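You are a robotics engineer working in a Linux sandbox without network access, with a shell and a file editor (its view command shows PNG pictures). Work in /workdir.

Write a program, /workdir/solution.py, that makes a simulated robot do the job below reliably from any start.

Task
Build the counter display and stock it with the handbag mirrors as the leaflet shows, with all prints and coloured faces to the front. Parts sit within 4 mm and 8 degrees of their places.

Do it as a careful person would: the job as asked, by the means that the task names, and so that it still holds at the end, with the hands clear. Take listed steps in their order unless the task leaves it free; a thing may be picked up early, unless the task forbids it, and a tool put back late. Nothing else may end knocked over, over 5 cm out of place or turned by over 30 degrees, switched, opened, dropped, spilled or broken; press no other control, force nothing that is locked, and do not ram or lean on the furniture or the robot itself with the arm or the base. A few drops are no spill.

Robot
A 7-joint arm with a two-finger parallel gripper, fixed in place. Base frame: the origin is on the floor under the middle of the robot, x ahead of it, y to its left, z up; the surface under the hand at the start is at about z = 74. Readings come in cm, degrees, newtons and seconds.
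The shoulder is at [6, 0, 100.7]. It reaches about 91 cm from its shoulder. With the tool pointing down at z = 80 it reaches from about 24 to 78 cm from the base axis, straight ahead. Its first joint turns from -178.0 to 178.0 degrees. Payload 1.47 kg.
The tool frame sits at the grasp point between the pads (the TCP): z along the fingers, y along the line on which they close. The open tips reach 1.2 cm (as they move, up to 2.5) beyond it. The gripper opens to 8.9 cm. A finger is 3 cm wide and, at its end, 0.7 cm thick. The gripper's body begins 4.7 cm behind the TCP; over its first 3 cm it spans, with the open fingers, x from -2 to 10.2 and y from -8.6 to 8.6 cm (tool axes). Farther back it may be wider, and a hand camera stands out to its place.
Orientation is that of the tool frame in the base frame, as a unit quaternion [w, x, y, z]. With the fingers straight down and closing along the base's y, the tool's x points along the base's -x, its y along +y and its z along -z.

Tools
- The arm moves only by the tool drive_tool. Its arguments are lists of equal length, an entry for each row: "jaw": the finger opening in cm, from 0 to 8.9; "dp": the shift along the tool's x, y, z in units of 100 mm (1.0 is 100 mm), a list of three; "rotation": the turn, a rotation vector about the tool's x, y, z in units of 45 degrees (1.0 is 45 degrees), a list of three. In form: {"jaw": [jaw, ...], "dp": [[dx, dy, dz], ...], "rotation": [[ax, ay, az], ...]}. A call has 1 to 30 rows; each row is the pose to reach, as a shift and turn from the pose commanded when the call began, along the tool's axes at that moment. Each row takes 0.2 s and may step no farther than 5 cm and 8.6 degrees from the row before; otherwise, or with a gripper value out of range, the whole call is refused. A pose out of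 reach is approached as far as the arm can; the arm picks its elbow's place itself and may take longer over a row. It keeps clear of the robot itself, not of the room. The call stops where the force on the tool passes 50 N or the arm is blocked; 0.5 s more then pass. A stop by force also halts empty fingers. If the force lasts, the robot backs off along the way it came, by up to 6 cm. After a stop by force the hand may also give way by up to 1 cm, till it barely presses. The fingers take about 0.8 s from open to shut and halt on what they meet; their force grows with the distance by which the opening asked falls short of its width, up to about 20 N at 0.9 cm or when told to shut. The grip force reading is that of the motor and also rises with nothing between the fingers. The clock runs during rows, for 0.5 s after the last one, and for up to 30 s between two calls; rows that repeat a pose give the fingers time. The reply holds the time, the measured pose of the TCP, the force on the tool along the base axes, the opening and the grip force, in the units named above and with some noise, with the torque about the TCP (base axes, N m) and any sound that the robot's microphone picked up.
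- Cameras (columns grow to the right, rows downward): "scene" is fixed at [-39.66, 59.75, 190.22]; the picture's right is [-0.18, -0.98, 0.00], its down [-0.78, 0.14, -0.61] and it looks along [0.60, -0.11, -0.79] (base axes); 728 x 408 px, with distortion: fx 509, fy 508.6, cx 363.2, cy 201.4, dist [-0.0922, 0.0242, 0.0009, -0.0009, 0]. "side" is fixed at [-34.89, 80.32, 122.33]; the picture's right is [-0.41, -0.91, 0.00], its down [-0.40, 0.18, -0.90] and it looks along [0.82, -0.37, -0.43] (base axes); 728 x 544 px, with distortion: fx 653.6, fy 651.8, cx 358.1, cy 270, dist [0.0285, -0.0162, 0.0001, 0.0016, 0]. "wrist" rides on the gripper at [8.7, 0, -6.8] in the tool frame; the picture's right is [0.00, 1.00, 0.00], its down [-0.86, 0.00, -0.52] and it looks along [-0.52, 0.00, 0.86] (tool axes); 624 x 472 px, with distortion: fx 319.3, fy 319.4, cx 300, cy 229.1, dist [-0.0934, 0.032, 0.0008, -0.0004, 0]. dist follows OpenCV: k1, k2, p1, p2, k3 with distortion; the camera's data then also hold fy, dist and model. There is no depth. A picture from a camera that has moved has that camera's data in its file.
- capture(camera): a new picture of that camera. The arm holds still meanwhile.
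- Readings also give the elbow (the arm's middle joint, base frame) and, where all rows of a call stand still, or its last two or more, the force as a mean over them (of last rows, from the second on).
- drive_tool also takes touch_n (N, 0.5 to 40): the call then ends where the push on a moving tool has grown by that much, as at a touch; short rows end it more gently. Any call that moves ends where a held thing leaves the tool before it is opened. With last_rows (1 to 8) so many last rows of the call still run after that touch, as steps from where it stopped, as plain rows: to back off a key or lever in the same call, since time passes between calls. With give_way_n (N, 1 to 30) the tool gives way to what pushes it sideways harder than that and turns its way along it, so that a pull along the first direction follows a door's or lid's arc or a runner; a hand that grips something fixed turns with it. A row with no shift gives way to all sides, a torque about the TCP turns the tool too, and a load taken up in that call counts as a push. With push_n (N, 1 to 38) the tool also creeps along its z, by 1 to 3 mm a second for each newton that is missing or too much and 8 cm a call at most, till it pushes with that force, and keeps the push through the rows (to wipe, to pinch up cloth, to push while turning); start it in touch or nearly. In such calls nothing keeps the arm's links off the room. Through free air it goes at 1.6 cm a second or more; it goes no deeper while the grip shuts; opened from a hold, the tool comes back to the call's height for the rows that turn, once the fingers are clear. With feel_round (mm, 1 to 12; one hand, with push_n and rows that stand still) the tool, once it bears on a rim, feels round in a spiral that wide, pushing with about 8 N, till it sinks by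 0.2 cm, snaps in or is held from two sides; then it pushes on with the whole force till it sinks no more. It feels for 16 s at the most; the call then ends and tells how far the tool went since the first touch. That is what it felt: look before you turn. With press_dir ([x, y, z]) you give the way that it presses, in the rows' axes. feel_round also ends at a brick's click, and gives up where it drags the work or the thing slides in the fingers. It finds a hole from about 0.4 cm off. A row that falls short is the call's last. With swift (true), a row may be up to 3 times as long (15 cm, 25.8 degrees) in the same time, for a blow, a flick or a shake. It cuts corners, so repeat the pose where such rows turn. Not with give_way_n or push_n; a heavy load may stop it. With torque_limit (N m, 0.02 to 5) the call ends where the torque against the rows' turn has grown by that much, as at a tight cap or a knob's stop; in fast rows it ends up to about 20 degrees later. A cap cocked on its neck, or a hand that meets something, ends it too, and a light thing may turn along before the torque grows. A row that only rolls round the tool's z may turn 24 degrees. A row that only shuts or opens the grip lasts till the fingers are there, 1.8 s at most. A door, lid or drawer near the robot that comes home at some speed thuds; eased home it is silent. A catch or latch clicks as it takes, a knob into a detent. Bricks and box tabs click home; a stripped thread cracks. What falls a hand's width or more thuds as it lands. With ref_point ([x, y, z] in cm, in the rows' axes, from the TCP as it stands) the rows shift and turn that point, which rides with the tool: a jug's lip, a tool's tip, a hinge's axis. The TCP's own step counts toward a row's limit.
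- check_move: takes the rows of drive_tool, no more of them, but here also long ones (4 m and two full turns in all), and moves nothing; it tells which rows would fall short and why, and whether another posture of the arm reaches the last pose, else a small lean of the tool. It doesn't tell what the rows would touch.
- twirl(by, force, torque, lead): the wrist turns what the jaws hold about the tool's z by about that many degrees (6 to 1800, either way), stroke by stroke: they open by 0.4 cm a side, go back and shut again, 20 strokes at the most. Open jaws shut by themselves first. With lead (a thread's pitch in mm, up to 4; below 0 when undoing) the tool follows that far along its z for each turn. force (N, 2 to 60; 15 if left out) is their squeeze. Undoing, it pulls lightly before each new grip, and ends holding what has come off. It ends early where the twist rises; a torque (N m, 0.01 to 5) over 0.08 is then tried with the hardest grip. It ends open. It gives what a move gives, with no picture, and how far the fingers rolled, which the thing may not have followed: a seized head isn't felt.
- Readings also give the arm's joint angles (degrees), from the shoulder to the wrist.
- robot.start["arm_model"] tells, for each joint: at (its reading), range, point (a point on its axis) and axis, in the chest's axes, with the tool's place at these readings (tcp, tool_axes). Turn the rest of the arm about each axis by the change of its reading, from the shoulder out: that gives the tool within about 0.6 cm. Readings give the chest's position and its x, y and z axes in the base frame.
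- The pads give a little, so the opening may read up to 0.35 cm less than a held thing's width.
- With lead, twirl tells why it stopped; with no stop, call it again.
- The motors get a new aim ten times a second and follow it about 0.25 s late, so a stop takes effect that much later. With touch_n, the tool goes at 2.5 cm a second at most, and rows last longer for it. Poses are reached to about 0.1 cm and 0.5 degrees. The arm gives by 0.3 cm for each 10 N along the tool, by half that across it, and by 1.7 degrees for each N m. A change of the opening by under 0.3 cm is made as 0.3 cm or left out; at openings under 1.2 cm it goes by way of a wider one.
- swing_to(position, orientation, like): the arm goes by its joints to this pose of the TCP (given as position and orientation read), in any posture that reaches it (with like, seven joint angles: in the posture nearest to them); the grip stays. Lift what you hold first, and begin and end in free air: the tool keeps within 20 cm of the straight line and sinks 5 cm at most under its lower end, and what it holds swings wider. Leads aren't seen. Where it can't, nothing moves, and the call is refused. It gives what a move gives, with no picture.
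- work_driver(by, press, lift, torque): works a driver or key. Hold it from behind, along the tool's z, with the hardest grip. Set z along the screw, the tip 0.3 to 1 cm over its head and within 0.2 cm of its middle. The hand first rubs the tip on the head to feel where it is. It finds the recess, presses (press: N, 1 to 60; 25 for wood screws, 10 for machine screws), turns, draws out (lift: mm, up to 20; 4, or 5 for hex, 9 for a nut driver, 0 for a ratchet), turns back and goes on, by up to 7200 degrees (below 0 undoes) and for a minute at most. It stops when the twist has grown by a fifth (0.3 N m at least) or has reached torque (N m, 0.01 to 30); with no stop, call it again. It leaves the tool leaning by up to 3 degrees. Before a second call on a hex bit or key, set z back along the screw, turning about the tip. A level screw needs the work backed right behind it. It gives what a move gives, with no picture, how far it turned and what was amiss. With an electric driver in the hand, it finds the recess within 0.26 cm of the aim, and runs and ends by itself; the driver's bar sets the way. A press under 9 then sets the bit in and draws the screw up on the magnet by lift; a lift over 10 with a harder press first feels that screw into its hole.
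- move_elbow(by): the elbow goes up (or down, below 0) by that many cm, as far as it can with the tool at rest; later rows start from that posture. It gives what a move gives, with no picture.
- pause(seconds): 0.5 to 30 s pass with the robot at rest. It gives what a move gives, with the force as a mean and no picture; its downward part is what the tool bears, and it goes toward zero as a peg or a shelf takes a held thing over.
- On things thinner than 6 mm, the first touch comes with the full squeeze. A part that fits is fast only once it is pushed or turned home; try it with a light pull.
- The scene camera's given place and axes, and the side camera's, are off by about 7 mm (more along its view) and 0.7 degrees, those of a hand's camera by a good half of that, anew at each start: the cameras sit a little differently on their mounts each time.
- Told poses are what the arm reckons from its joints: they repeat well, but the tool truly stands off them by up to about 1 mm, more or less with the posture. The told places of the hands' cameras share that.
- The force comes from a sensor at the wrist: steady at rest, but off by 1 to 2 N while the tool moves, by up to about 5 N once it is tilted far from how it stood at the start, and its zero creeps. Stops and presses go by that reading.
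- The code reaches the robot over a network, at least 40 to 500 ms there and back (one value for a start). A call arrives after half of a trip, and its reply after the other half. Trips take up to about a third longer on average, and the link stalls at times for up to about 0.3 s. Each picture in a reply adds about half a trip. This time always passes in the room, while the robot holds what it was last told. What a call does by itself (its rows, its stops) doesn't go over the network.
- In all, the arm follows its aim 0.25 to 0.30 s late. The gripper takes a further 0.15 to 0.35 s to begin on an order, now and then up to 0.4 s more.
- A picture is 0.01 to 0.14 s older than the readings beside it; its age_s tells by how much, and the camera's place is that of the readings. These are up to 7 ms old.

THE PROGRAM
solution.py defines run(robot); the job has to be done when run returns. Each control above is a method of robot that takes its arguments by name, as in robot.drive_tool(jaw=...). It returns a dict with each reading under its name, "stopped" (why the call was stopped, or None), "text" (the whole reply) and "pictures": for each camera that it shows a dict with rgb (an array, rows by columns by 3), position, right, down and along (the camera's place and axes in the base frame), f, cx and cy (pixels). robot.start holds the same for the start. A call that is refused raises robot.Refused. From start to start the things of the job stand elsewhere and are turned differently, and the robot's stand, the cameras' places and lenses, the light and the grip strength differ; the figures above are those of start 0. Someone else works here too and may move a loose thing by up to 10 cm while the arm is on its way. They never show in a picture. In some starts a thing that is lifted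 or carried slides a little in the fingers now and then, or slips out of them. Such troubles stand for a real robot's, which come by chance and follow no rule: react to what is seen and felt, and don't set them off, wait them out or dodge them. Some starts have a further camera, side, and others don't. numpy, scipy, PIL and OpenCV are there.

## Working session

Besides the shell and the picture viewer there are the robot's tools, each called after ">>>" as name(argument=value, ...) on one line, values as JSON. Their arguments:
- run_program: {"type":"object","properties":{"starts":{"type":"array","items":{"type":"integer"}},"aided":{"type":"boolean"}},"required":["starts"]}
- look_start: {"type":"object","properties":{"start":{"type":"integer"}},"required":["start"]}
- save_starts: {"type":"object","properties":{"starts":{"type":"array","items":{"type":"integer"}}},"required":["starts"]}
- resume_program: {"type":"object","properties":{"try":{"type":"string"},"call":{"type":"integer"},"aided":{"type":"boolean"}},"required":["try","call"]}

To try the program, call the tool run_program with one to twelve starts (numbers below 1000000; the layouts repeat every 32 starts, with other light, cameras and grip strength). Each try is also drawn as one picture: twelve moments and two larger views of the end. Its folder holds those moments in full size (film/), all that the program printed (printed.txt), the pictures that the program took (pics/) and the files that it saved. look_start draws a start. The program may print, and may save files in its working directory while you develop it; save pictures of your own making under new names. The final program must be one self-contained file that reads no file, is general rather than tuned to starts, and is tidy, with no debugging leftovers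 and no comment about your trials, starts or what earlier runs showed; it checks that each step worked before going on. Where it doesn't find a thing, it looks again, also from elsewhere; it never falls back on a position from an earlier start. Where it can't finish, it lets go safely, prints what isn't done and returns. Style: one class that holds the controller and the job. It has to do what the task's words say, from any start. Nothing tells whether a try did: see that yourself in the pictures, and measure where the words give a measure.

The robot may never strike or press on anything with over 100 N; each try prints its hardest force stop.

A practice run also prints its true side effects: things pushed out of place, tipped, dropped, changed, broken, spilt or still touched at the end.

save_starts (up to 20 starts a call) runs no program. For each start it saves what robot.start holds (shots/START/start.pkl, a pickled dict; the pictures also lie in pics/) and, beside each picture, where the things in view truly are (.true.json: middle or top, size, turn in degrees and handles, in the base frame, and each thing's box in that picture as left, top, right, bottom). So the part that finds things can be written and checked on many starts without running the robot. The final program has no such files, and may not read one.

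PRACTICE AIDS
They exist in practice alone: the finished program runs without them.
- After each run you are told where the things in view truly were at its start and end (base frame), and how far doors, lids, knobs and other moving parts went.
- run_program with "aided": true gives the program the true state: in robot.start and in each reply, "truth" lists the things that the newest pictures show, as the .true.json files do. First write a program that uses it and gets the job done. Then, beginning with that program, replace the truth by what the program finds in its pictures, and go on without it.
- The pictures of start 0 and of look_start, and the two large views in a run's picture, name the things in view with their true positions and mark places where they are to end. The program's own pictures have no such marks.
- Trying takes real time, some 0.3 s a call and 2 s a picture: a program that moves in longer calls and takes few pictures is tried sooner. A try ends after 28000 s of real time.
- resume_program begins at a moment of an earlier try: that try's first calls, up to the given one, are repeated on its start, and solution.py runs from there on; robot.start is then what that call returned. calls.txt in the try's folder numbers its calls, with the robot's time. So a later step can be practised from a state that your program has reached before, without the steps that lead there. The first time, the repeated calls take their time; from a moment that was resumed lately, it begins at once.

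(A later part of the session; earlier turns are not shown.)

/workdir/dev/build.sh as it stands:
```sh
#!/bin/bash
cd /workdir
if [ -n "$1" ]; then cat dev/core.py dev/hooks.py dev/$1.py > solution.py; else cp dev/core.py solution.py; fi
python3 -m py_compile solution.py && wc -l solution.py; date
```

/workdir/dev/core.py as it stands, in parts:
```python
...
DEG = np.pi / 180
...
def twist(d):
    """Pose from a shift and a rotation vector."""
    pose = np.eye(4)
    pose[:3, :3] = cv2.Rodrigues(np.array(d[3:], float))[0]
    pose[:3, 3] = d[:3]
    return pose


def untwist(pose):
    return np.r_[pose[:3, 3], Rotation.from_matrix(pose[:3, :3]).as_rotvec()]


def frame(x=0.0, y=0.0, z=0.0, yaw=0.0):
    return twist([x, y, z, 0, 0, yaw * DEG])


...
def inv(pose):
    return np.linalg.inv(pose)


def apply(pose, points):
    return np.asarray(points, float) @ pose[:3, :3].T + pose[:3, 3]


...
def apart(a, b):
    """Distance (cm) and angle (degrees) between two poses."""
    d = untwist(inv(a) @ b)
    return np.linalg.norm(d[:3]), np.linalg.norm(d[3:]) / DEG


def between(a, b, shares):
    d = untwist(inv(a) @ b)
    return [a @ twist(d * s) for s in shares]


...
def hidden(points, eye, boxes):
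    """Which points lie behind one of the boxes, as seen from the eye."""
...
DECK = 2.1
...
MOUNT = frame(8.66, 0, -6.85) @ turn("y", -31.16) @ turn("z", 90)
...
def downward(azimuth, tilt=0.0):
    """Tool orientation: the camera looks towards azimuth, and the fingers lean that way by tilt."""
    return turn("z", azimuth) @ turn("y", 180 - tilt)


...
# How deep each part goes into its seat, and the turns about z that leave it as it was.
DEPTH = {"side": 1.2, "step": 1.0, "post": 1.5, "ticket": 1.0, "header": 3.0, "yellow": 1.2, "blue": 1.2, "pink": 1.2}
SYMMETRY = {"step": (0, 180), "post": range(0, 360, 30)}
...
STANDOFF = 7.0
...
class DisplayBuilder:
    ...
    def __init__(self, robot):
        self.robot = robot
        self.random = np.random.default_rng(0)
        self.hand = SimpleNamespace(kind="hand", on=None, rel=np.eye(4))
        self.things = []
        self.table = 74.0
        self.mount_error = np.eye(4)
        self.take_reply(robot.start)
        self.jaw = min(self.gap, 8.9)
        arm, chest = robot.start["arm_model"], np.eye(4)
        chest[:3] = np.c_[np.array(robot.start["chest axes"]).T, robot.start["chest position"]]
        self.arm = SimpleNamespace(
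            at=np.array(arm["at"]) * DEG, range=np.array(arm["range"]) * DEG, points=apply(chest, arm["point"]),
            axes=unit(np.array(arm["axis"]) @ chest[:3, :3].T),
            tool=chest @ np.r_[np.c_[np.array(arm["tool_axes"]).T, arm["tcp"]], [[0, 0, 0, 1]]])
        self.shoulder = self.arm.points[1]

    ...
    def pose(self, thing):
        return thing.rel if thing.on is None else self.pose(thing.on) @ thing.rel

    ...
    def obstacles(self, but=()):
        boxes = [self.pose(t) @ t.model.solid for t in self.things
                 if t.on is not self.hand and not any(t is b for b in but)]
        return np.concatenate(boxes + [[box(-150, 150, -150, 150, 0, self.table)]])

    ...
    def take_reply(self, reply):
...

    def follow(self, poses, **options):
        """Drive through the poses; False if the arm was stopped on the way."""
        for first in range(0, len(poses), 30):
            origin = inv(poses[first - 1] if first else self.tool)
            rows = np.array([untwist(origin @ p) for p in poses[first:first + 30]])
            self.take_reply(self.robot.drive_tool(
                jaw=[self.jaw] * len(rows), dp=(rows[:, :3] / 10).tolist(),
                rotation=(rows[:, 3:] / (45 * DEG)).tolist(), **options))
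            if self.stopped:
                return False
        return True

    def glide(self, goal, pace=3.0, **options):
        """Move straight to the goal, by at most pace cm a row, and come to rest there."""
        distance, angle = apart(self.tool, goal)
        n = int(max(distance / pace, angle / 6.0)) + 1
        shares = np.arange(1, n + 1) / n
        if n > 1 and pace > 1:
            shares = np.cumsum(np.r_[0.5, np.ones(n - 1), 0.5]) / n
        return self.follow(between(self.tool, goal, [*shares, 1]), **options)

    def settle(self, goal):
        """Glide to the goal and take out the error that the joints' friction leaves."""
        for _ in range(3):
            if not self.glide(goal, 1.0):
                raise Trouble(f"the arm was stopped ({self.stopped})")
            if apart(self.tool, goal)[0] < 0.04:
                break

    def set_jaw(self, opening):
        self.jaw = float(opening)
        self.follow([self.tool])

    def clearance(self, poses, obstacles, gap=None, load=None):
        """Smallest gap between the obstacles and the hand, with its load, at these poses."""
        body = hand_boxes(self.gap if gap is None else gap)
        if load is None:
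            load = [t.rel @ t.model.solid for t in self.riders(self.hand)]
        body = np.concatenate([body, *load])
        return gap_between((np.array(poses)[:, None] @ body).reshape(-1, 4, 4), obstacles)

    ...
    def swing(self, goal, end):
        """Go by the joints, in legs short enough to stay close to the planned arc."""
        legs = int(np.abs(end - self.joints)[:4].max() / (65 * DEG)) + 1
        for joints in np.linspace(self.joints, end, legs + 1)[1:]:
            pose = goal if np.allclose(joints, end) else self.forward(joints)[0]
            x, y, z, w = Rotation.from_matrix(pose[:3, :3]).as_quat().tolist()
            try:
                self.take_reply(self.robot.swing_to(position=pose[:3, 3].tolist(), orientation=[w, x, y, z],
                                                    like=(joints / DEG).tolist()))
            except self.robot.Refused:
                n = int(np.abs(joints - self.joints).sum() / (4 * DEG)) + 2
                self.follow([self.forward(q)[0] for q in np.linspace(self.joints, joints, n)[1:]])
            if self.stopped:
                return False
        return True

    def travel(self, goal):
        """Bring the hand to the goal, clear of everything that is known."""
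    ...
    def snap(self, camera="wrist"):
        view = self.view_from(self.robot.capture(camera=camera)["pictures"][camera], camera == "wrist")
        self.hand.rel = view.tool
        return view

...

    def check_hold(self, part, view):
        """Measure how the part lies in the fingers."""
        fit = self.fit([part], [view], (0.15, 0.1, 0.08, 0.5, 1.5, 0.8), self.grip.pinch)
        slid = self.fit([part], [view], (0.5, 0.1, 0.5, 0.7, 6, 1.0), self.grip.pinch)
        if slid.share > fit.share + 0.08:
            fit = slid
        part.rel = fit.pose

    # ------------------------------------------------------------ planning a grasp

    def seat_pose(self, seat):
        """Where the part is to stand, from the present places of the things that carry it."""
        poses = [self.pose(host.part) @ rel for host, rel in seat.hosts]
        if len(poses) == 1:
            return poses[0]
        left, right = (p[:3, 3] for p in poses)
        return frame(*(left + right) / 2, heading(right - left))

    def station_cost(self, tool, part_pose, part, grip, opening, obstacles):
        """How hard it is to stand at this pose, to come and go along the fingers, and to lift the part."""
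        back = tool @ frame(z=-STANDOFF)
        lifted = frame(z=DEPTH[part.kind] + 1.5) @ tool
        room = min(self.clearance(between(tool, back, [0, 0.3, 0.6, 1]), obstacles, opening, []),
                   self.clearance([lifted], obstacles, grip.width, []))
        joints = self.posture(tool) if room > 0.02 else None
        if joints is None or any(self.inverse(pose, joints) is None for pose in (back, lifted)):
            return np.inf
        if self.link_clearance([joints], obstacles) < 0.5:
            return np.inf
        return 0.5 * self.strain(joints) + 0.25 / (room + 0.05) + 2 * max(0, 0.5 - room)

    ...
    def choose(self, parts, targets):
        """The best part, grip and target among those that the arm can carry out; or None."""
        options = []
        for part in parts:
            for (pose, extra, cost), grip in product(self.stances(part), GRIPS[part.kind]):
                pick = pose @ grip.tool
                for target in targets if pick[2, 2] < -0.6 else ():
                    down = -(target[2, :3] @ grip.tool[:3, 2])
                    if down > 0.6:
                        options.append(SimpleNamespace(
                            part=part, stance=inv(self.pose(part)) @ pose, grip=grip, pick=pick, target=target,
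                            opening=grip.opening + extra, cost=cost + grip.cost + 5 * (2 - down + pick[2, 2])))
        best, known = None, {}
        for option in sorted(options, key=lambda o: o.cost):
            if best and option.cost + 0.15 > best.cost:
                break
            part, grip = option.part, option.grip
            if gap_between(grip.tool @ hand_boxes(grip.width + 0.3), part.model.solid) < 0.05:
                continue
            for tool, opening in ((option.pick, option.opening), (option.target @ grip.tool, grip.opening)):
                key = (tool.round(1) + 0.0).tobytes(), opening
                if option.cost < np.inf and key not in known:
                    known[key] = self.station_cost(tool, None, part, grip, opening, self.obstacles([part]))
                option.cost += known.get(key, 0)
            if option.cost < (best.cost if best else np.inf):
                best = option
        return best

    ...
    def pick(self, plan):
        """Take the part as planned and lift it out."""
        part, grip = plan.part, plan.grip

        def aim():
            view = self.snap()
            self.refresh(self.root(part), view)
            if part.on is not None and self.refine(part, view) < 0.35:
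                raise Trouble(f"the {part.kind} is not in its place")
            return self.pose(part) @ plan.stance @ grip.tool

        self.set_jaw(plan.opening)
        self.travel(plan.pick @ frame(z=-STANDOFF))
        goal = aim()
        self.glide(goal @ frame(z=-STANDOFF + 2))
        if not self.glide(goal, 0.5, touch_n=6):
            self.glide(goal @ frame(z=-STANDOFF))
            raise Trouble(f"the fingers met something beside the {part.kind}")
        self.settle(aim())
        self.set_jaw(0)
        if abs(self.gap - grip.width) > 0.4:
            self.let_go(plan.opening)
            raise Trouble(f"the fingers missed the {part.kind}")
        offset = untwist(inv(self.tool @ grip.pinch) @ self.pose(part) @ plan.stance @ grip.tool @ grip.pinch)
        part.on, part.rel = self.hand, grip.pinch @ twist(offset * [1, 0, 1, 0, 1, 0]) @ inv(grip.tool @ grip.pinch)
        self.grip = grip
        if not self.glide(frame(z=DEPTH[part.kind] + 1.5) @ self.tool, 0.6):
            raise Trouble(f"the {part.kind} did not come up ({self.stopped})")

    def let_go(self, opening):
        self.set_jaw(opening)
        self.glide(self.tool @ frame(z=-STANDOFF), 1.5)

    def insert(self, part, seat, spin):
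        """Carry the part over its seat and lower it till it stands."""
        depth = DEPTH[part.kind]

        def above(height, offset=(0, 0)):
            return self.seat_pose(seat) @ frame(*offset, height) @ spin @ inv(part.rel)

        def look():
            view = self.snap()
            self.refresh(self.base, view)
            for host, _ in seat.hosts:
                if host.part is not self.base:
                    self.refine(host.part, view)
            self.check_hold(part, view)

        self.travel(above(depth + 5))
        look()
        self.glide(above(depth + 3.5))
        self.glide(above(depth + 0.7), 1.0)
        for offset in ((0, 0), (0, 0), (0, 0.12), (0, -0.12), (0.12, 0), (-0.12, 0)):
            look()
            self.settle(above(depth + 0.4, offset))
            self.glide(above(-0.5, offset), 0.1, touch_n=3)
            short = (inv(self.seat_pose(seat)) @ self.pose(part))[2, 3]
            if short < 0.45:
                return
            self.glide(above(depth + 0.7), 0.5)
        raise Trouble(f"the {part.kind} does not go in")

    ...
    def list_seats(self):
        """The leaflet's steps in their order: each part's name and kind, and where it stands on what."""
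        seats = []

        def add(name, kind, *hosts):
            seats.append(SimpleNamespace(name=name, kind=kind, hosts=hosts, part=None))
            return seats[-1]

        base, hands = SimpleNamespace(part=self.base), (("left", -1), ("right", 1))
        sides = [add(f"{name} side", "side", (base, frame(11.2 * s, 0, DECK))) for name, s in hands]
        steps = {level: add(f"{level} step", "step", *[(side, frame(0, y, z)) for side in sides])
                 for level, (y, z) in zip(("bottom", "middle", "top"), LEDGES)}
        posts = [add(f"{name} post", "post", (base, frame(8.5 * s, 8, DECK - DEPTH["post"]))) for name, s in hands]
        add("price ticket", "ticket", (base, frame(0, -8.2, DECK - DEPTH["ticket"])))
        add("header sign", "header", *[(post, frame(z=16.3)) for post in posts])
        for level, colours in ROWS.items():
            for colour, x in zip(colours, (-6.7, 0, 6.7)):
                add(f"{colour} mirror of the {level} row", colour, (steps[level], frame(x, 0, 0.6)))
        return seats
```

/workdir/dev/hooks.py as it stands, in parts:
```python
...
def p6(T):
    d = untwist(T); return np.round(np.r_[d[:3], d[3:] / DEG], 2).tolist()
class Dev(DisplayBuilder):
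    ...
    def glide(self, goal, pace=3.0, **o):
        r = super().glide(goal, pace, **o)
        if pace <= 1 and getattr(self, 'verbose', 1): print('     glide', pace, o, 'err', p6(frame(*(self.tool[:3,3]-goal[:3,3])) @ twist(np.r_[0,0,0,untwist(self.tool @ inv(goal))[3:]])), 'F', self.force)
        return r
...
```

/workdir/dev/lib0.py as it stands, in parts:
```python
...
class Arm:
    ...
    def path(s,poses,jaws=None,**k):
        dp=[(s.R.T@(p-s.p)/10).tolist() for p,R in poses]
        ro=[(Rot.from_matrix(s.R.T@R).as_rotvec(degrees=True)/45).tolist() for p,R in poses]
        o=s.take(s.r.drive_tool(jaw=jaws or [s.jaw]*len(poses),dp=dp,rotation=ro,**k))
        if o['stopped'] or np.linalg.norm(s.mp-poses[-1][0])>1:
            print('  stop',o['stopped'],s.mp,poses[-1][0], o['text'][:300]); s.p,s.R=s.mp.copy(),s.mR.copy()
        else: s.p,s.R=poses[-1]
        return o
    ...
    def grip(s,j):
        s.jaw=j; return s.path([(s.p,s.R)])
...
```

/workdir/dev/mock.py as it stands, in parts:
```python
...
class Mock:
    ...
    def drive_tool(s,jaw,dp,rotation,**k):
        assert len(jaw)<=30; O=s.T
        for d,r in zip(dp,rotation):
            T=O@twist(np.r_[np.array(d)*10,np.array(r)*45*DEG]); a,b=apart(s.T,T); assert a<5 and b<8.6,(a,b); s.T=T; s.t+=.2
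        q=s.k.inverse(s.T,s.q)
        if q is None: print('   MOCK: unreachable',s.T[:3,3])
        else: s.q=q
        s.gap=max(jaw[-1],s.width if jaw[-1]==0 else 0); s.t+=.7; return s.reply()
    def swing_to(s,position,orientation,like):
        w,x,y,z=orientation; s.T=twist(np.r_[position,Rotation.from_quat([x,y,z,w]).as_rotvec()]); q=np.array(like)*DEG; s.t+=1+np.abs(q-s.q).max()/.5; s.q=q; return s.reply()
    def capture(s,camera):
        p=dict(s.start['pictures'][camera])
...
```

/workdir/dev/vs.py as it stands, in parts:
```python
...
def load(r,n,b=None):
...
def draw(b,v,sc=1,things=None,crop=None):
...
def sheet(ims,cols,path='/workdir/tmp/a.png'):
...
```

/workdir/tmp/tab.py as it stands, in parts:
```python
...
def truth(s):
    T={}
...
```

View /workdir/tmp/a.png

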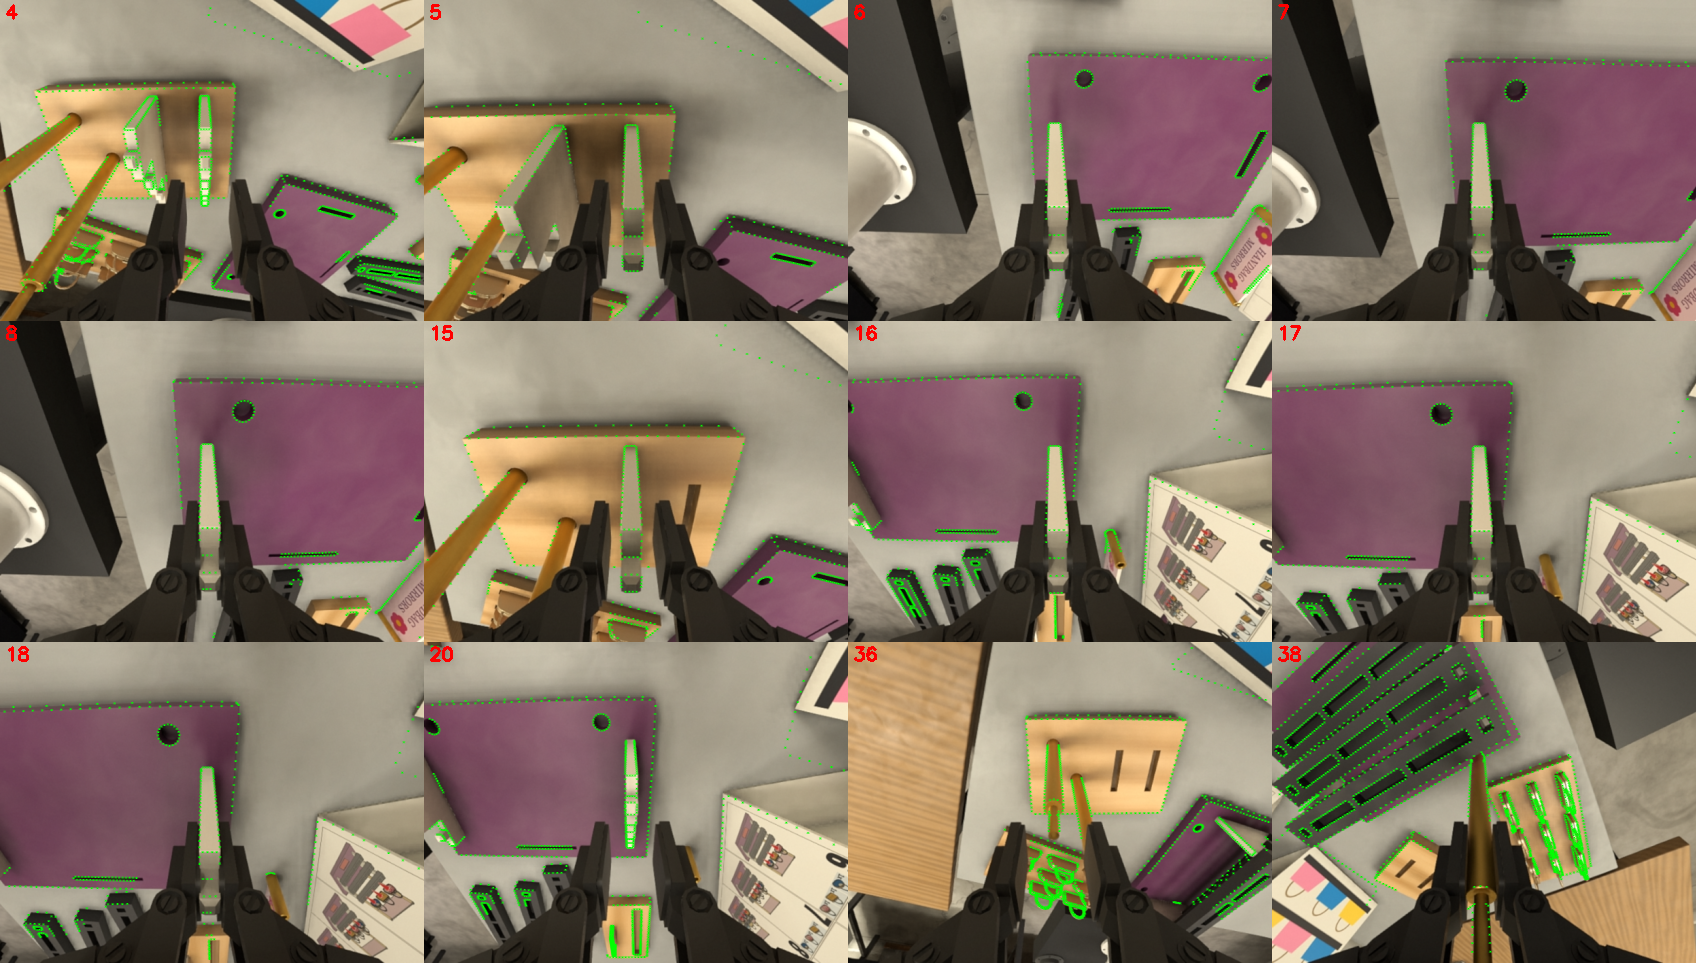

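```bash
cd /workdir && sed -n '203,228p' runs/010_start16/printed.txt | cut -c1-150; python3 - <<'E'
import sys; sys.path.insert(0,'dev')
from vs import *
from tab import truth
for t in truth(16):
    if t['name'] in('stepped side','sign post','header sign','price ticket'): print({k:v for k,v in t.items() if k!='box'})
ims=[]
for n in (36,37,39,44):
    b,v=load(10,n)
    ims+= [draw(b,v,3.2,[],(240,130,370,300)),draw(b,v,3.2,None,(240,130,370,300))]
sheet(ims[0::2]+ims[1::2],4)
E
cat > dev/exp3.py <<'E'
def run(robot):
    b = Dev(robot); b.verbose = 0
    b.travel(frame(45, 10, 100) @ downward(150)); aim = frame(45, 10, 100) @ downward(150)
    x, y, z, w = Rotation.from_matrix(aim[:3, :3]).as_quat().tolist()
    aim = frame(45, 0, 100) @ downward(150)
    b.take_reply(robot.swing_to(position=aim[:3, 3].tolist(), orientation=[w, x, y, z]))
    def go(name, ds, **o):
        nonlocal aim
        rows = np.array(ds, float)
        b.take_reply(robot.drive_tool(jaw=[8.9] * len(rows), dp=(rows[:, :3] / 10).tolist(), rotation=(rows[:, 3:] / 45).tolist(), **o))
        aim = aim @ twist(rows[-1] * [1, 1, 1, DEG, DEG, DEG])
        d = untwist(inv(aim) @ b.tool); print(name, np.round(np.r_[d[:3] * 10, d[3:] / DEG], 2))
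    print('swing', p6(inv(aim) @ b.tool))
    Z = [0] * 6
    go('still', [Z]); 
    for s in (3, 1, .5, .3, .2, .15, .1, .05, .05, .05, .05):
        go(f'z {s}', [[0, 0, s, 0, 0, 0]] * 2)
    for s in (.05, .05, .05, .1, .2, .4):
        go(f'x {s}', [[s, 0, 0, 0, 0, 0]] * 2)
    for s in (.2, .2, .2, .5, 1):
        go(f'rx {s}', [[0, 0, 0, s, 0, 0]] * 2)
    for k in range(4):
        go('up+side', [[.04, .03, -.8, .2, 0, 0]] * 2)
        go('slow down', [[0, 0, .1 * i, 0, 0, 0] for i in range(1, 9)], touch_n=3)
    go('long', [[2 * i, 0, 0, 0, 0, 4 * i] for i in range(1, 6)]); go('still', [Z] * 3)
    go('long', [[-2 * i, 0, -i, 0, 0, 4 * i] for i in (1, 2, 3, 4, 5, 5)]); go('still', [Z] * 3)
E
dev/build.sh exp3
```

```text
== left post 263.1
 plan post cost 0.27 grip [0.0, 0.0, 14.4] look [ 0.  1. -0.] z [-0. -0. -1.] open 3.2 0.3s
   fit parts rack+2 v[36] share 0.89 n 241 d [-0.01, -0.04, -0.03, 0.13, -0.05, 0.08] sd [0.01, 0.01, 0.02, 0.08, 0.04, 0.08] 0.1s
   fit post+0 v[36] share 0.88 n 85 d [0.0, -0.04, -0.0, -0.07, -0.01, -0.0] sd [0.01, 0.06, 0.03, 0.23, 0.06, 0.6] 0.0s
     glide 0.5 {'touch_n': 6} err [0.06, -0.04, -0.02, -0.16, 0.05, 0.1] F [-0.2 -0.2 -0.2]
   fit parts rack+2 v[37] share 0.88 n 199 d [0.05, 0.02, 0.03, 0.07, 0.04, -0.01] sd [0.01, 0.01, 0.01, 0.07, 0.03, 0.07] 0.1s
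   fit post+0 v[37] share 0.88 n 83 d [-0.01, -0.04, 0.01, -0.08, 0.04, -0.02] sd [0.01, 0.06, 0.02, 0.23, 0.04, 0.6] 0.0s
     glide 1.0 {} err [-0.04, 0.09, -0.05, -0.23, 0.01, 0.13] F [-0.1 -0.5 -0.1]
     glide 1.0 {} err [-0.05, -0.07, 0.05, 0.17, -0.28, -0.34] F [-0.1 -0.4 -0.2]
     glide 1.0 {} err [-0.0, 0.04, 0.07, -0.23, 0.01, 0.13] F [ 0.  -0.2 -0.3]
     shut 1.4 20.9 [-0.16 -0.43 -0.17]
     glide 0.6 {} err [-0.02, -0.01, -0.01, 0.11, 0.02, -0.0] F [-0.4 -0.1 -0.8]
   fit base+5 v[38] share 0.83 n 815 d [0.0, 0.06, 0.02, 0.07, -0.12, 0.04] sd [0.02, 0.01, 0.02, 0.08, 0.1, 0.04] 0.1s
   fit post*+0 v[38] share 0.82 n 72 d [-0.04, 0.04, -0.09, 0.14, -0.8, 0.0] sd [0.06, 0.01, 0.05, 0.04, 0.28, 0.8] 0.0s
   fit post*+0 v[38] share 0.83 n 75 d [0.16, 0.03, -0.29, 0.06, -2.05, 0.0] sd [0.07, 0.0, 0.06, 0.05, 0.3, 1.0] 0.0s
     glide 1.0 {} err [-0.03, 0.05, -0.03, 0.1, -0.14, 0.0] F [-0.5 -0.6 -0.8]
   fit base+5 v[39] share 0.85 n 617 d [-0.03, 0.02, 0.02, 0.06, -0.07, -0.01] sd [0.02, 0.01, 0.02, 0.07, 0.09, 0.04] 0.1s
   fit post*+0 v[39] share 0.86 n 44 d [0.04, -0.01, -0.06, -0.01, -0.82, -0.0] sd [0.06, 0.0, 0.05, 0.06, 0.63, 0.8] 0.0s
   fit post*+0 v[39] share 0.88 n 45 d [0.21, -0.01, -0.24, -0.06, -2.23, -0.02] sd [0.07, 0.0, 0.05, 0.07, 0.56, 1.0] 0.0s
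     glide 1.0 {} err [0.04, 0.03, 0.01, 0.05, 0.05, 0.42] F [-0.3 -0.4 -0.8]
     glide 1.0 {} err [-0.05, -0.06, -0.02, 0.05, 0.05, -0.09] F [-0.1 -0.4 -0.9]
     glide 1.0 {} err [0.03, 0.03, 0.08, 0.05, 0.05, -0.09] F [-0.3 -0.5 -0.8]
   reply t 300.4 stopped in row 6: the force on the tool changed by as much as was aske []
     glide 0.1 {'touch_n': 3} err [0.02, 0.02, 2.02, 0.05, 0.05, -0.09] F [-0.2 -0.2  0. ]
     glide 0.5 {} err [0.02, 0.02, -0.0, 0.05, 0.05, -0.09] F [-0.1 -0.3 -0.8]
   fit base+5 v[40] share 0.87 n 644 d [0.01, 0.0, -0.02, 0.03, -0.03, 0.0] sd [0.02, 0.01, 0.02, 0.06, 0.09, 0.04] 0.2s
{'name': 'stepped side', 'centre': [54.5, 28.3, 80.4], 'size': [0.8, 12.6, 10.1], 'yaw': -71.0, 'tilt': 0, 'foot_top_z': [75.4, 85.5]}
{'name': 'sign post', 'centre': [51.8, 33.2, 84.3], 'size': [1.4, 1.4, 19.3], 'yaw': 109.0, 'tilt': 0, 'foot_top_z': [74.6, 93.9]}
{'name': 'stepped side', 'centre': [56.1, 23.6, 80.4], 'size': [0.8, 12.6, 10.1], 'yaw': -71.0, 'tilt': 0, 'foot_top_z': [75.4, 85.5]}
{'name': 'sign post', 'centre': [55.3, 37.8, 84.3], 'size': [1.4, 1.4, 19.3], 'yaw': 109.0, 'tilt': 0, 'foot_top_z': [74.6, 93.9]}
{'name': 'header sign', 'centre': [60.9, -16.8, 76.7], 'size': [18.4, 1.4, 5.5], 'yaw': -88.0, 'tilt': 0, 'foot_top_z': [74.0, 79.5]}
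{'name': 'price ticket', 'centre': [49.1, -30.7, 76.5], 'size': [8.0, 0.4, 3.2], 'yaw': -89.0, 'tilt': 0, 'foot_top_z': [74.9, 78.1]}
971 solution.py
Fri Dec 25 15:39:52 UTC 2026
```

View /workdir/tmp/a.png

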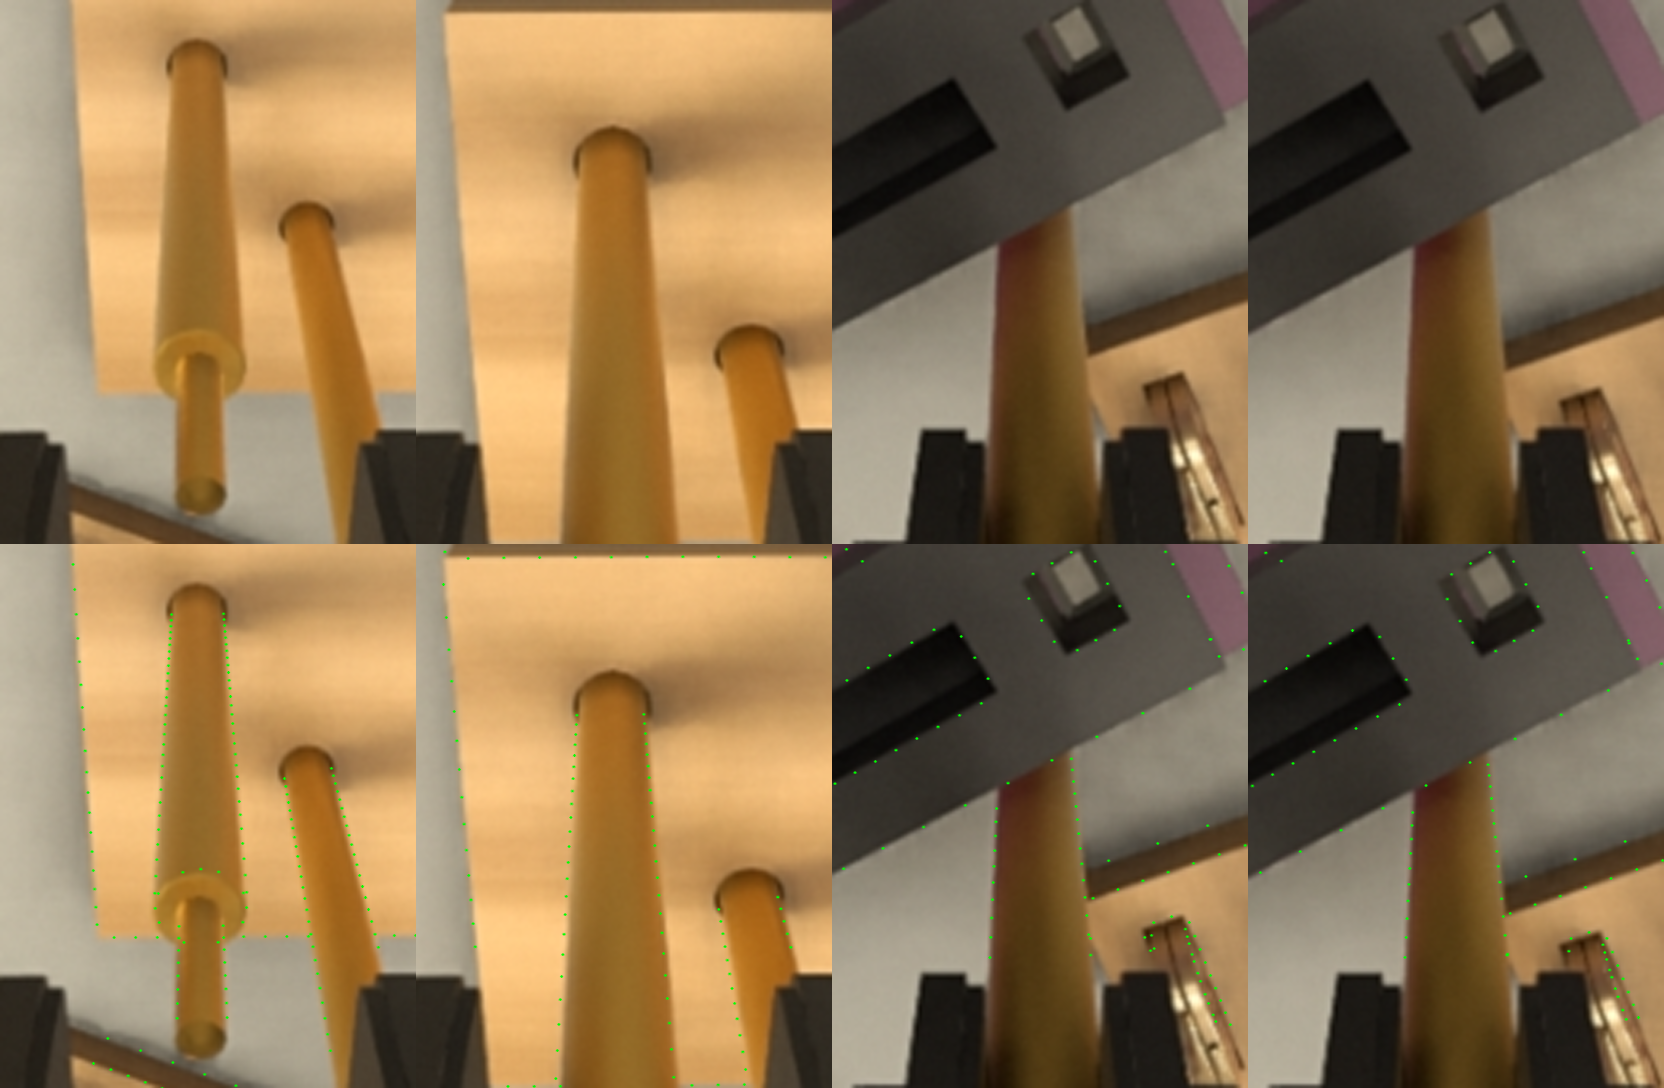

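>>> run_program(starts=[16], aided=true)

```text
start 16: the program ran to its end; ended at 52 s after 38 calls; force stops 0; side effects: none; picture: runs/011_start16/film.png
truly, at the start (base frame, cm): display base middle [41.1, 2.3, 75.0], turned 0.0 degrees; stepped side middle [54.5, 28.3, 80.4], turned -71.0 degrees; sign post middle [51.8, 33.2, 84.3], turned 109.0 degrees; stepped side middle [56.1, 23.6, 80.4], turned -71.0 degrees; sign post middle [55.3, 37.8, 84.3], turned 109.0 degrees; slotted step middle [25.9, -29.7, 74.9], turned -94.0 degrees; slotted step middle [33.9, -28.3, 74.9], turned -96.0 degrees; slotted step middle [41.7, -24.0, 74.9], turned -86.0 degrees; header sign middle [60.9, -16.8, 76.7], turned -88.0 degrees; price ticket middle [49.1, -30.7, 76.5], turned -89.0 degrees; handbag mirror middle [27.7, 37.7, 77.6], turned -98.0 degrees; handbag mirror middle [31.8, 37.1, 77.6], turned -98.0 degrees; handbag mirror middle [36.0, 36.5, 77.6], turned -98.0 degrees; handbag mirror middle [30.7, 29.7, 77.6], turned -98.0 degrees; handbag mirror middle [34.9, 29.1, 77.6], turned -98.0 degrees; handbag mirror middle [26.6, 30.3, 77.6], turned -98.0 degrees
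truly, at the end (base frame, cm): display base middle [41.1, 2.3, 75.0], turned 0.0 degrees; stepped side middle [54.5, 28.3, 80.4], turned -71.0 degrees; sign post middle [51.8, 33.2, 84.3], turned 109.0 degrees; stepped side middle [56.1, 23.6, 80.4], turned -71.0 degrees; sign post middle [55.3, 37.8, 84.3], turned 109.0 degrees; slotted step middle [25.9, -29.7, 74.9], turned -94.0 degrees; slotted step middle [33.9, -28.3, 74.9], turned -96.0 degrees; slotted step middle [41.7, -24.0, 74.9], turned -86.0 degrees; header sign middle [60.9, -16.8, 76.7], turned -88.0 degrees; price ticket middle [49.1, -30.7, 76.5], turned -89.0 degrees; handbag mirror middle [27.7, 37.7, 77.6], turned -98.0 degrees; handbag mirror middle [31.8, 37.1, 77.6], turned -98.0 degrees; handbag mirror middle [36.0, 36.5, 77.6], turned -98.0 degrees; handbag mirror middle [30.7, 29.7, 77.6], turned -98.0 degrees; handbag mirror middle [34.9, 29.1, 77.6], turned -98.0 degrees; handbag mirror middle [26.6, 30.3, 77.6], turned -98.0 degrees
swing [0.02, -0.11, 0.03, -0.22, 0.06, -0.09]
still [ 0.14  0.04  0.2  -0.22  0.06 -0.09]
z 3 [ 0.05  0.09  0.2  -0.22  0.06 -0.09]
z 1 [-0.5  -0.06  0.4  -0.22  0.06 -0.09]
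z 0.5 [-0.36 -0.02  0.4  -0.22  0.06 -0.09]
z 0.3 [-0.15 -0.26  0.4  -0.22  0.06 -0.09]
z 0.2 [-0.01 -0.22  0.   -0.22  0.06 -0.09]
z 0.15 [-0.01 -0.22 -0.2  -0.22  0.06 -0.09]
z 0.1 [-0.24 -0.21 -0.2  -0.22  0.06 -0.09]
z 0.05 [-0.27 -0.07  0.3  -0.22  0.06 -0.09]
z 0.05 [-0.27 -0.07 -0.2  -0.22  0.06 -0.09]
z 0.05 [-0.22  0.01  0.4  -0.22  0.06 -0.09]
z 0.05 [-0.14 -0.04 -0.1  -0.22  0.06 -0.09]
x 0.05 [ 0.22  0.05 -0.2  -0.22  0.06 -0.09]
x 0.05 [-0.37  0.1  -0.1  -0.22  0.06 -0.09]
x 0.05 [ 0.21  0.17 -0.2  -0.22  0.06 -0.09]
x 0.1 [ 0.21  0.29 -0.3  -0.22  0.06 -0.09]
x 0.2 [ 0.29  0.7  -0.2  -0.22  0.06 -0.09]
x 0.4 [ 0.37 -0.04 -0.3  -0.22  0.06 -0.09]
rx 0.2 [ 0.16  0.2  -0.1   0.08  0.16 -0.09]
rx 0.2 [ 0.2   0.06 -0.2  -0.12  0.16 -0.09]
rx 0.2 [ 0.2   0.06 -0.2  -0.32  0.16 -0.09]
rx 0.5 [ 0.21  0.28 -0.21 -0.32  0.26 -0.1 ]
rx 1 [ 0.52  0.21 -0.31  0.01 -0.09 -0.09]
up+side [-0.31 -0.14 -0.51 -0.19 -0.09 -0.09]
slow down [-0.    0.13 -0.12 -0.19 -0.09 -0.09]
up+side [-0.03  0.57 -0.05  0.11  0.01 -0.09]
slow down [ 0.27  0.63  0.05  0.11  0.01 -0.09]
up+side [-0.32 -0.14  0.07 -0.09  0.01 -0.09]
slow down [ 0.08  0.12 -0.04 -0.09  0.01 -0.09]
up+side [-0.23  0.2  -0.07  0.07  0.03 -0.09]
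slow down [ 0.42  0.34 -0.06  0.16 -0.11 -0.09]
long [ 0.09  0.21 -0.16  0.02  0.1   0.2 ]
still [ 0.09  0.21 -0.16  0.02  0.09  0.05]
long [-0.28  0.48  0.31  0.02 -0.13 -0.2 ]
still [ 0.11  0.31  0.51  0.02 -0.13 -0.2 ]
```

```bash
cd /workdir && python3 - <<'E'
s=open('dev/exp3.py').read()
a=s.index("        d = untwist(inv(aim)")
s=s[:a]+'''        e = lambda T: np.round(untwist(inv(aim) @ T) * [10, 10, 10, 1/DEG, 1/DEG, 1/DEG], 2)
        print(name, e(b.tool), b.last['orientation'], b.last['position'], 'cam', e(b.snap().tool))
    Z = [0] * 6
    go('still', [Z]); print(b.last['text']); print({k: v for k, v in robot.capture(camera='wrist')['pictures']['wrist'].items() if k != 'rgb'})
    for s in (1, .3, .05, .05):
        go(f'z {s}', [[0, 0, s, 0, 0, 0]] * 2)
    for s in (.05, .05, .2):
        go(f'x {s}', [[s, 0, 0, 0, 0, 0]] * 2)
    for s in (.2, .2, .2, .5, 1):
        go(f'rx {s}', [[0, 0, 0, s, 0, 0]] * 2)
    go('up+side', [[.04, .03, -.8, .2, 0, 0]] * 2)
    go('slow down', [[0, 0, .1 * i, 0, 0, 0] for i in range(1, 9)], touch_n=3)
    go('long', [[2 * i, 0, 0, 0, 0, 4 * i] for i in range(1, 6)]); go('still', [Z] * 3)
'''
open('dev/exp3.py','w').write(s)
E
dev/build.sh exp3
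```

```text
969 solution.py
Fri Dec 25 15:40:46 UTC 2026
```

>>> run_program(starts=[16], aided=true)

```text
start 16: the program ran to its end; ended at 31 s after 38 calls; force stops 0; side effects: none; picture: runs/012_start16/film.png
truly, at the start (base frame, cm): display base middle [41.1, 2.3, 75.0], turned 0.0 degrees; stepped side middle [54.5, 28.3, 80.4], turned -71.0 degrees; sign post middle [51.8, 33.2, 84.3], turned 109.0 degrees; stepped side middle [56.1, 23.6, 80.4], turned -71.0 degrees; sign post middle [55.3, 37.8, 84.3], turned 109.0 degrees; slotted step middle [25.9, -29.7, 74.9], turned -94.0 degrees; slotted step middle [33.9, -28.3, 74.9], turned -96.0 degrees; slotted step middle [41.7, -24.0, 74.9], turned -86.0 degrees; header sign middle [60.9, -16.8, 76.7], turned -88.0 degrees; price ticket middle [49.1, -30.7, 76.5], turned -89.0 degrees; handbag mirror middle [27.7, 37.7, 77.6], turned -98.0 degrees; handbag mirror middle [31.8, 37.1, 77.6], turned -98.0 degrees; handbag mirror middle [36.0, 36.5, 77.6], turned -98.0 degrees; handbag mirror middle [30.7, 29.7, 77.6], turned -98.0 degrees; handbag mirror middle [34.9, 29.1, 77.6], turned -98.0 degrees; handbag mirror middle [26.6, 30.3, 77.6], turned -98.0 degrees
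truly, at the end (base frame, cm): display base middle [41.1, 2.3, 75.0], turned 0.0 degrees; stepped side middle [54.5, 28.3, 80.4], turned -71.0 degrees; sign post middle [51.8, 33.2, 84.3], turned 109.0 degrees; stepped side middle [56.1, 23.6, 80.4], turned -71.0 degrees; sign post middle [55.3, 37.8, 84.3], turned 109.0 degrees; slotted step middle [25.9, -29.7, 74.9], turned -94.0 degrees; slotted step middle [33.9, -28.3, 74.9], turned -96.0 degrees; slotted step middle [41.7, -24.0, 74.9], turned -86.0 degrees; header sign middle [60.9, -16.8, 76.7], turned -88.0 degrees; price ticket middle [49.1, -30.7, 76.5], turned -89.0 degrees; handbag mirror middle [27.7, 37.7, 77.6], turned -98.0 degrees; handbag mirror middle [31.8, 37.1, 77.6], turned -98.0 degrees; handbag mirror middle [36.0, 36.5, 77.6], turned -98.0 degrees; handbag mirror middle [30.7, 29.7, 77.6], turned -98.0 degrees; handbag mirror middle [34.9, 29.1, 77.6], turned -98.0 degrees; handbag mirror middle [26.6, 30.3, 77.6], turned -98.0 degrees
([ 52.56,  -4.31, 106.84]), 'right': array([-0.499, -0.867,  0.004]), 'down': array([-0.741,  0.429,  0.517]), 'along': array([-0.45 ,  0.255, -0.856]), 'f': 319.3, 'cx': 300.0, 'cy': 229.1, 'fy': 319.4, 'dist': array([-0.093,  0.032,  0.001, -0.   ,  0.   ]), 'model': 'radial', 'age_s': 0.111}
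z 1 [-0.35  0.2  -0.2  -0.22  0.06 -0.09] [0.002, 0.966, -0.258, 0.0] [44.96, 0.0, 99.02] cam [-0.06  0.03 -0.24 -0.27  0.04 -0.07]
z 0.3 [-0.17  0.1   0.2  -0.22  0.06 -0.09] [0.002, 0.966, -0.258, 0.0] [44.98, 0.0, 98.68] cam [ 0.04 -0.35  0.06 -0.26  0.04 -0.09]
z 0.05 [-0.22  0.01 -0.4  -0.22  0.06 -0.09] [0.002, 0.966, -0.258, 0.0] [44.98, 0.01, 98.69] cam [ 0.   -0.44 -0.53 -0.26  0.05 -0.1 ]
z 0.05 [-0.14 -0.04  0.2  -0.22  0.06 -0.09] [0.002, 0.966, -0.258, 0.0] [44.99, 0.01, 98.58] cam [ 0.16 -0.56  0.25 -0.26  0.03 -0.08]
x 0.05 [ 0.49  0.12  0.2  -0.22  0.06 -0.09] [0.002, 0.966, -0.258, 0.0] [45.08, -0.06, 98.58] cam [ 0.74 -0.16  0.18 -0.25  0.05 -0.07]
x 0.05 [-0.01  0.12  0.2  -0.22  0.06 -0.09] [0.002, 0.966, -0.258, 0.0] [45.08, -0.06, 98.58] cam [ 0.24 -0.15  0.18 -0.25  0.05 -0.08]
x 0.2 [-0.07  0.27  0.1  -0.22  0.06 -0.09] [0.002, 0.966, -0.258, 0.0] [45.24, -0.17, 98.59] cam [ 0.71 -0.02 -0.03 -0.27  0.05 -0.1 ]
rx 0.2 [-0.22  0.01  0.2   0.05  0.05 -0.09] [-0.002, 0.966, -0.258, 0.001] [45.24, -0.14, 98.58] cam [ 0.35 -0.39  0.07  0.03  0.11 -0.08]
rx 0.2 [-0.13 -0.04  0.2  -0.15  0.05 -0.09] [-0.002, 0.966, -0.258, 0.001] [45.25, -0.14, 98.58] cam [ 0.4  -0.31 -0.02 -0.17  0.12 -0.08]
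rx 0.2 [-0.13 -0.04  0.2  -0.35  0.05 -0.09] [-0.002, 0.966, -0.258, 0.001] [45.25, -0.14, 98.58] cam [ 0.4  -0.31 -0.02 -0.37  0.12 -0.08]
rx 0.5 [-0.17  0.1   0.2  -0.35  0.15 -0.09] [-0.006, 0.966, -0.258, 0.003] [45.24, -0.15, 98.58] cam [ 0.57 -0.03  0.11 -0.37  0.21 -0.07]
rx 1 [-0.06  0.5   0.08  0.01 -0.09  0.02] [-0.018, 0.966, -0.259, 0.004] [45.23, -0.19, 98.59] cam [ 0.32  0.3   0.07 -0.11 -0.05 -0.01]
up+side [ 0.41  0.22  0.18 -0.19 -0.09  0.02] [-0.018, 0.966, -0.259, 0.004] [45.29, -0.26, 99.38] cam [ 1.06  0.14  0.35 -0.32 -0.06 -0.02]
slow down [ 0.19  0.55  0.27 -0.33 -0.17  0.02] [-0.017, 0.966, -0.259, 0.003] [45.27, -0.25, 98.57] cam [ 0.44  0.27  0.43 -0.35 -0.08 -0.03]
long [ 0.31  0.66 -0.04 -0.04 -0.08  0.06] [-0.02, 0.906, -0.423, 0.001] [53.91, -5.26, 98.6] cam [ 0.78  0.58  0.33 -0.18  0.01 -0.05]
still [ 0.18 -0.09  0.39 -0.14 -0.03 -0.2 ] [-0.019, 0.907, -0.421, 0.001] [53.96, -5.2, 98.56] cam [ 0.32 -0.36  0.45 -0.15  0.05 -0.17]
```

```bash
cd /workdir
python3 - <<'E'
s=open('dev/core.py').read()
a=s.index('    def follow(self'); b=s.index('    def clearance(')
s=s[:a]+'''    def follow(self, poses, **options):
        """Drive through the poses; False if the arm was stopped on the way."""
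        for first in range(0, len(poses), 30):
            path = [self.aim, *poses[first:first + 30]]
            rows = np.array([untwist(inv(self.aim) @ p) for p in path[1:]])
            self.take_reply(self.robot.drive_tool(
                jaw=[self.jaw] * len(rows), dp=(rows[:, :3] / 10).tolist(),
                rotation=(rows[:, 3:] / (45 * DEG)).tolist(), **options))
            self.aim = path[-1]
            if self.stopped:
                way = [p for a, b in zip(path, path[1:]) for p in between(a, b, np.linspace(0, 1, 20))]
                self.aim = min(way, key=lambda p: np.linalg.norm((p - self.tool)[:3]))
            if np.any(np.array(apart(self.aim, self.tool)) > (0.6, 2.5)):
                self.aim = self.tool
            if self.stopped:
                return False
        return True

    def glide(self, goal, pace=3.0, **options):
        """Move straight to the goal, by at most pace cm a row, and come to rest there."""
        distance, angle = apart(self.aim, goal)
        n = int(max(distance / pace, angle / 6.0)) + 1
        shares = np.arange(1, n + 1) / n
        if n > 1 and pace > 1:
            shares = np.cumsum(np.r_[0.5, np.ones(n - 1), 0.5]) / n
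        return self.follow(between(self.aim, goal, [*shares, 1]), **options)

    def set_jaw(self, opening):
        self.jaw = float(opening)
        self.follow([self.aim])

'''+s[b:]
s=s.replace('''        self.jaw = min(self.gap, 8.9)
''','''        self.aim, self.jaw = self.tool, min(self.gap, 8.9)
''')
s=s.replace('''                                                    like=(joints / DEG).tolist()))
''','''                                                    like=(joints / DEG).tolist()))
                self.aim = self.tool if self.stopped else pose
''')
s=s.replace('"side": 1.2, "step"','"side": 1.1, "step"').replace("frame(11.2 * s, 0, DECK))","frame(11.2 * s, 0, DECK + 0.1))")
a=s.index('    def check_hold'); b=s.index('    # ------------------------------------------------------------ planning a grasp')
s=s[:a]+'''    def check_hold(self, part, view):
        """Measure how the part lies in the fingers."""
        fit = self.fit([part], [view], (0.05, 0.08, 0.015, 0.4, 0.2, 0.5), self.grip.pinch, self.hold)
        slid = self.fit([part], [view], (0.5, 0.1, 0.5, 0.7, 6, 1.0), self.grip.pinch, self.hold)
        if slid.share > fit.share + 0.15:
            fit = slid
        part.rel = fit.pose

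'''+s[b:]
s=s.replace("        self.settle(aim())\n","        self.glide(aim(), 1.0)\n")
s=s.replace("        self.grip = grip\n        if not self.glide(frame(z=DEPTH[part.kind] + 1.5) @ self.tool, 0.6):","        self.grip, self.hold = grip, part.rel\n        if not self.glide(frame(z=DEPTH[part.kind] + 1.5) @ self.aim, 0.6):")
s=s.replace("self.glide(self.tool @ frame(z=-STANDOFF), 1.5)","self.glide(self.aim @ frame(z=-STANDOFF), 1.5)")
s=s.replace('''            self.settle(above(depth + 0.4, offset))
            self.glide(above(-0.5, offset), 0.1, touch_n=3)
''','''            if apart(self.tool, above(depth + 0.7))[1] > 0.45:
                self.glide(above(depth + 0.7), 1.0)
            miss = (self.seat_pose(seat) @ frame(*offset) - self.pose(part))[:3, 3]
            home = frame(*miss + (self.tool - self.aim)[:3, 3]) @ self.aim
            self.glide(frame(z=depth + 0.4) @ home, 1.0)
            self.glide(frame(z=-0.5) @ home, 0.1, touch_n=3)
''')
s=s.replace('''            for tool, opening in ((option.pick''','''            entry = apply(option.target, [[0, 0, DEPTH[part.kind] + 0.3]])
            eye = (option.target @ grip.tool @ MOUNT)[:3, 3]
            option.cost += 1.0 * (part.kind == "post" and hidden(entry, eye, self.obstacles([part]))[0])
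            for tool, opening in ((option.pick''')
s=s.replace("def station_cost(self, tool, part_pose, part,","def station_cost(self, tool, part,").replace("self.station_cost(tool, None, part,","self.station_cost(tool, part,")
open('dev/core.py','w').write(s)
h=open('dev/hooks.py').read()
h=h.replace("if pace <= 1 and getattr","if 'touch_n' in o and getattr")
h+='''
import builtins as _b, sys as _s
_log = open('log.txt', 'w')
def print(*a):
    _b.print(*a, file=_log, flush=True)
    if str(a[0]).startswith('!'): _b.print(*a)
'''
open('dev/hooks.py','w').write(h)
E
dev/build.sh exp2
```

```text
968 solution.py
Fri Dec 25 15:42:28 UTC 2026
```

>>> run_program(starts=[16], aided=true)

```text
start 16: the program ran to its end; ended at 760 s after 462 calls; force stops 0; side effects: none; picture: runs/013_start16/film.png
truly, at the start (base frame, cm): display base middle [41.1, 2.3, 75.0], turned 0.0 degrees; stepped side middle [54.5, 28.3, 80.4], turned -71.0 degrees; sign post middle [51.8, 33.2, 84.3], turned 109.0 degrees; stepped side middle [56.1, 23.6, 80.4], turned -71.0 degrees; sign post middle [55.3, 37.8, 84.3], turned 109.0 degrees; slotted step middle [25.9, -29.7, 74.9], turned -94.0 degrees; slotted step middle [33.9, -28.3, 74.9], turned -96.0 degrees; slotted step middle [41.7, -24.0, 74.9], turned -86.0 degrees; header sign middle [60.9, -16.8, 76.7], turned -88.0 degrees; price ticket middle [49.1, -30.7, 76.5], turned -89.0 degrees; handbag mirror middle [27.7, 37.7, 77.6], turned -98.0 degrees; handbag mirror middle [31.8, 37.1, 77.6], turned -98.0 degrees; handbag mirror middle [36.0, 36.5, 77.6], turned -98.0 degrees; handbag mirror middle [30.7, 29.7, 77.6], turned -98.0 degrees; handbag mirror middle [34.9, 29.1, 77.6], turned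 -98.0 degrees; handbag mirror middle [26.6, 30.3, 77.6], turned -98.0 degrees
truly, at the end (base frame, cm): display base middle [41.1, 2.3, 75.0], turned 0.0 degrees; stepped side middle [52.4, 2.2, 80.1], turned 0.0 degrees; sign post middle [49.7, 10.3, 84.4], turned 60.0 degrees; stepped side middle [30.0, 2.3, 80.1], turned 0.0 degrees; sign post middle [32.7, 10.3, 84.4], turned 150.0 degrees; slotted step middle [41.3, 6.5, 85.0], turned 0.0 degrees; slotted step middle [41.2, 2.2, 82.0], turned 0.0 degrees; slotted step middle [41.1, -1.9, 79.0], turned 0.0 degrees; header sign middle [41.2, 10.3, 93.9], turned 0.0 degrees; price ticket middle [41.1, -5.9, 76.8], turned 0.0 degrees; handbag mirror middle [41.4, 6.5, 87.7], turned 0.0 degrees; handbag mirror middle [34.6, 2.3, 84.7], turned 0.0 degrees; handbag mirror middle [41.3, 2.2, 84.7], turned 0.0 degrees; handbag mirror middle [48.1, 6.5, 87.7], turned 0.0 degrees; handbag mirror middle [34.6, 6.5, 87.7], turned 0.0 degrees; handbag mirror middle [48.0, 2.2, 84.7], turned 0.0 degrees
```

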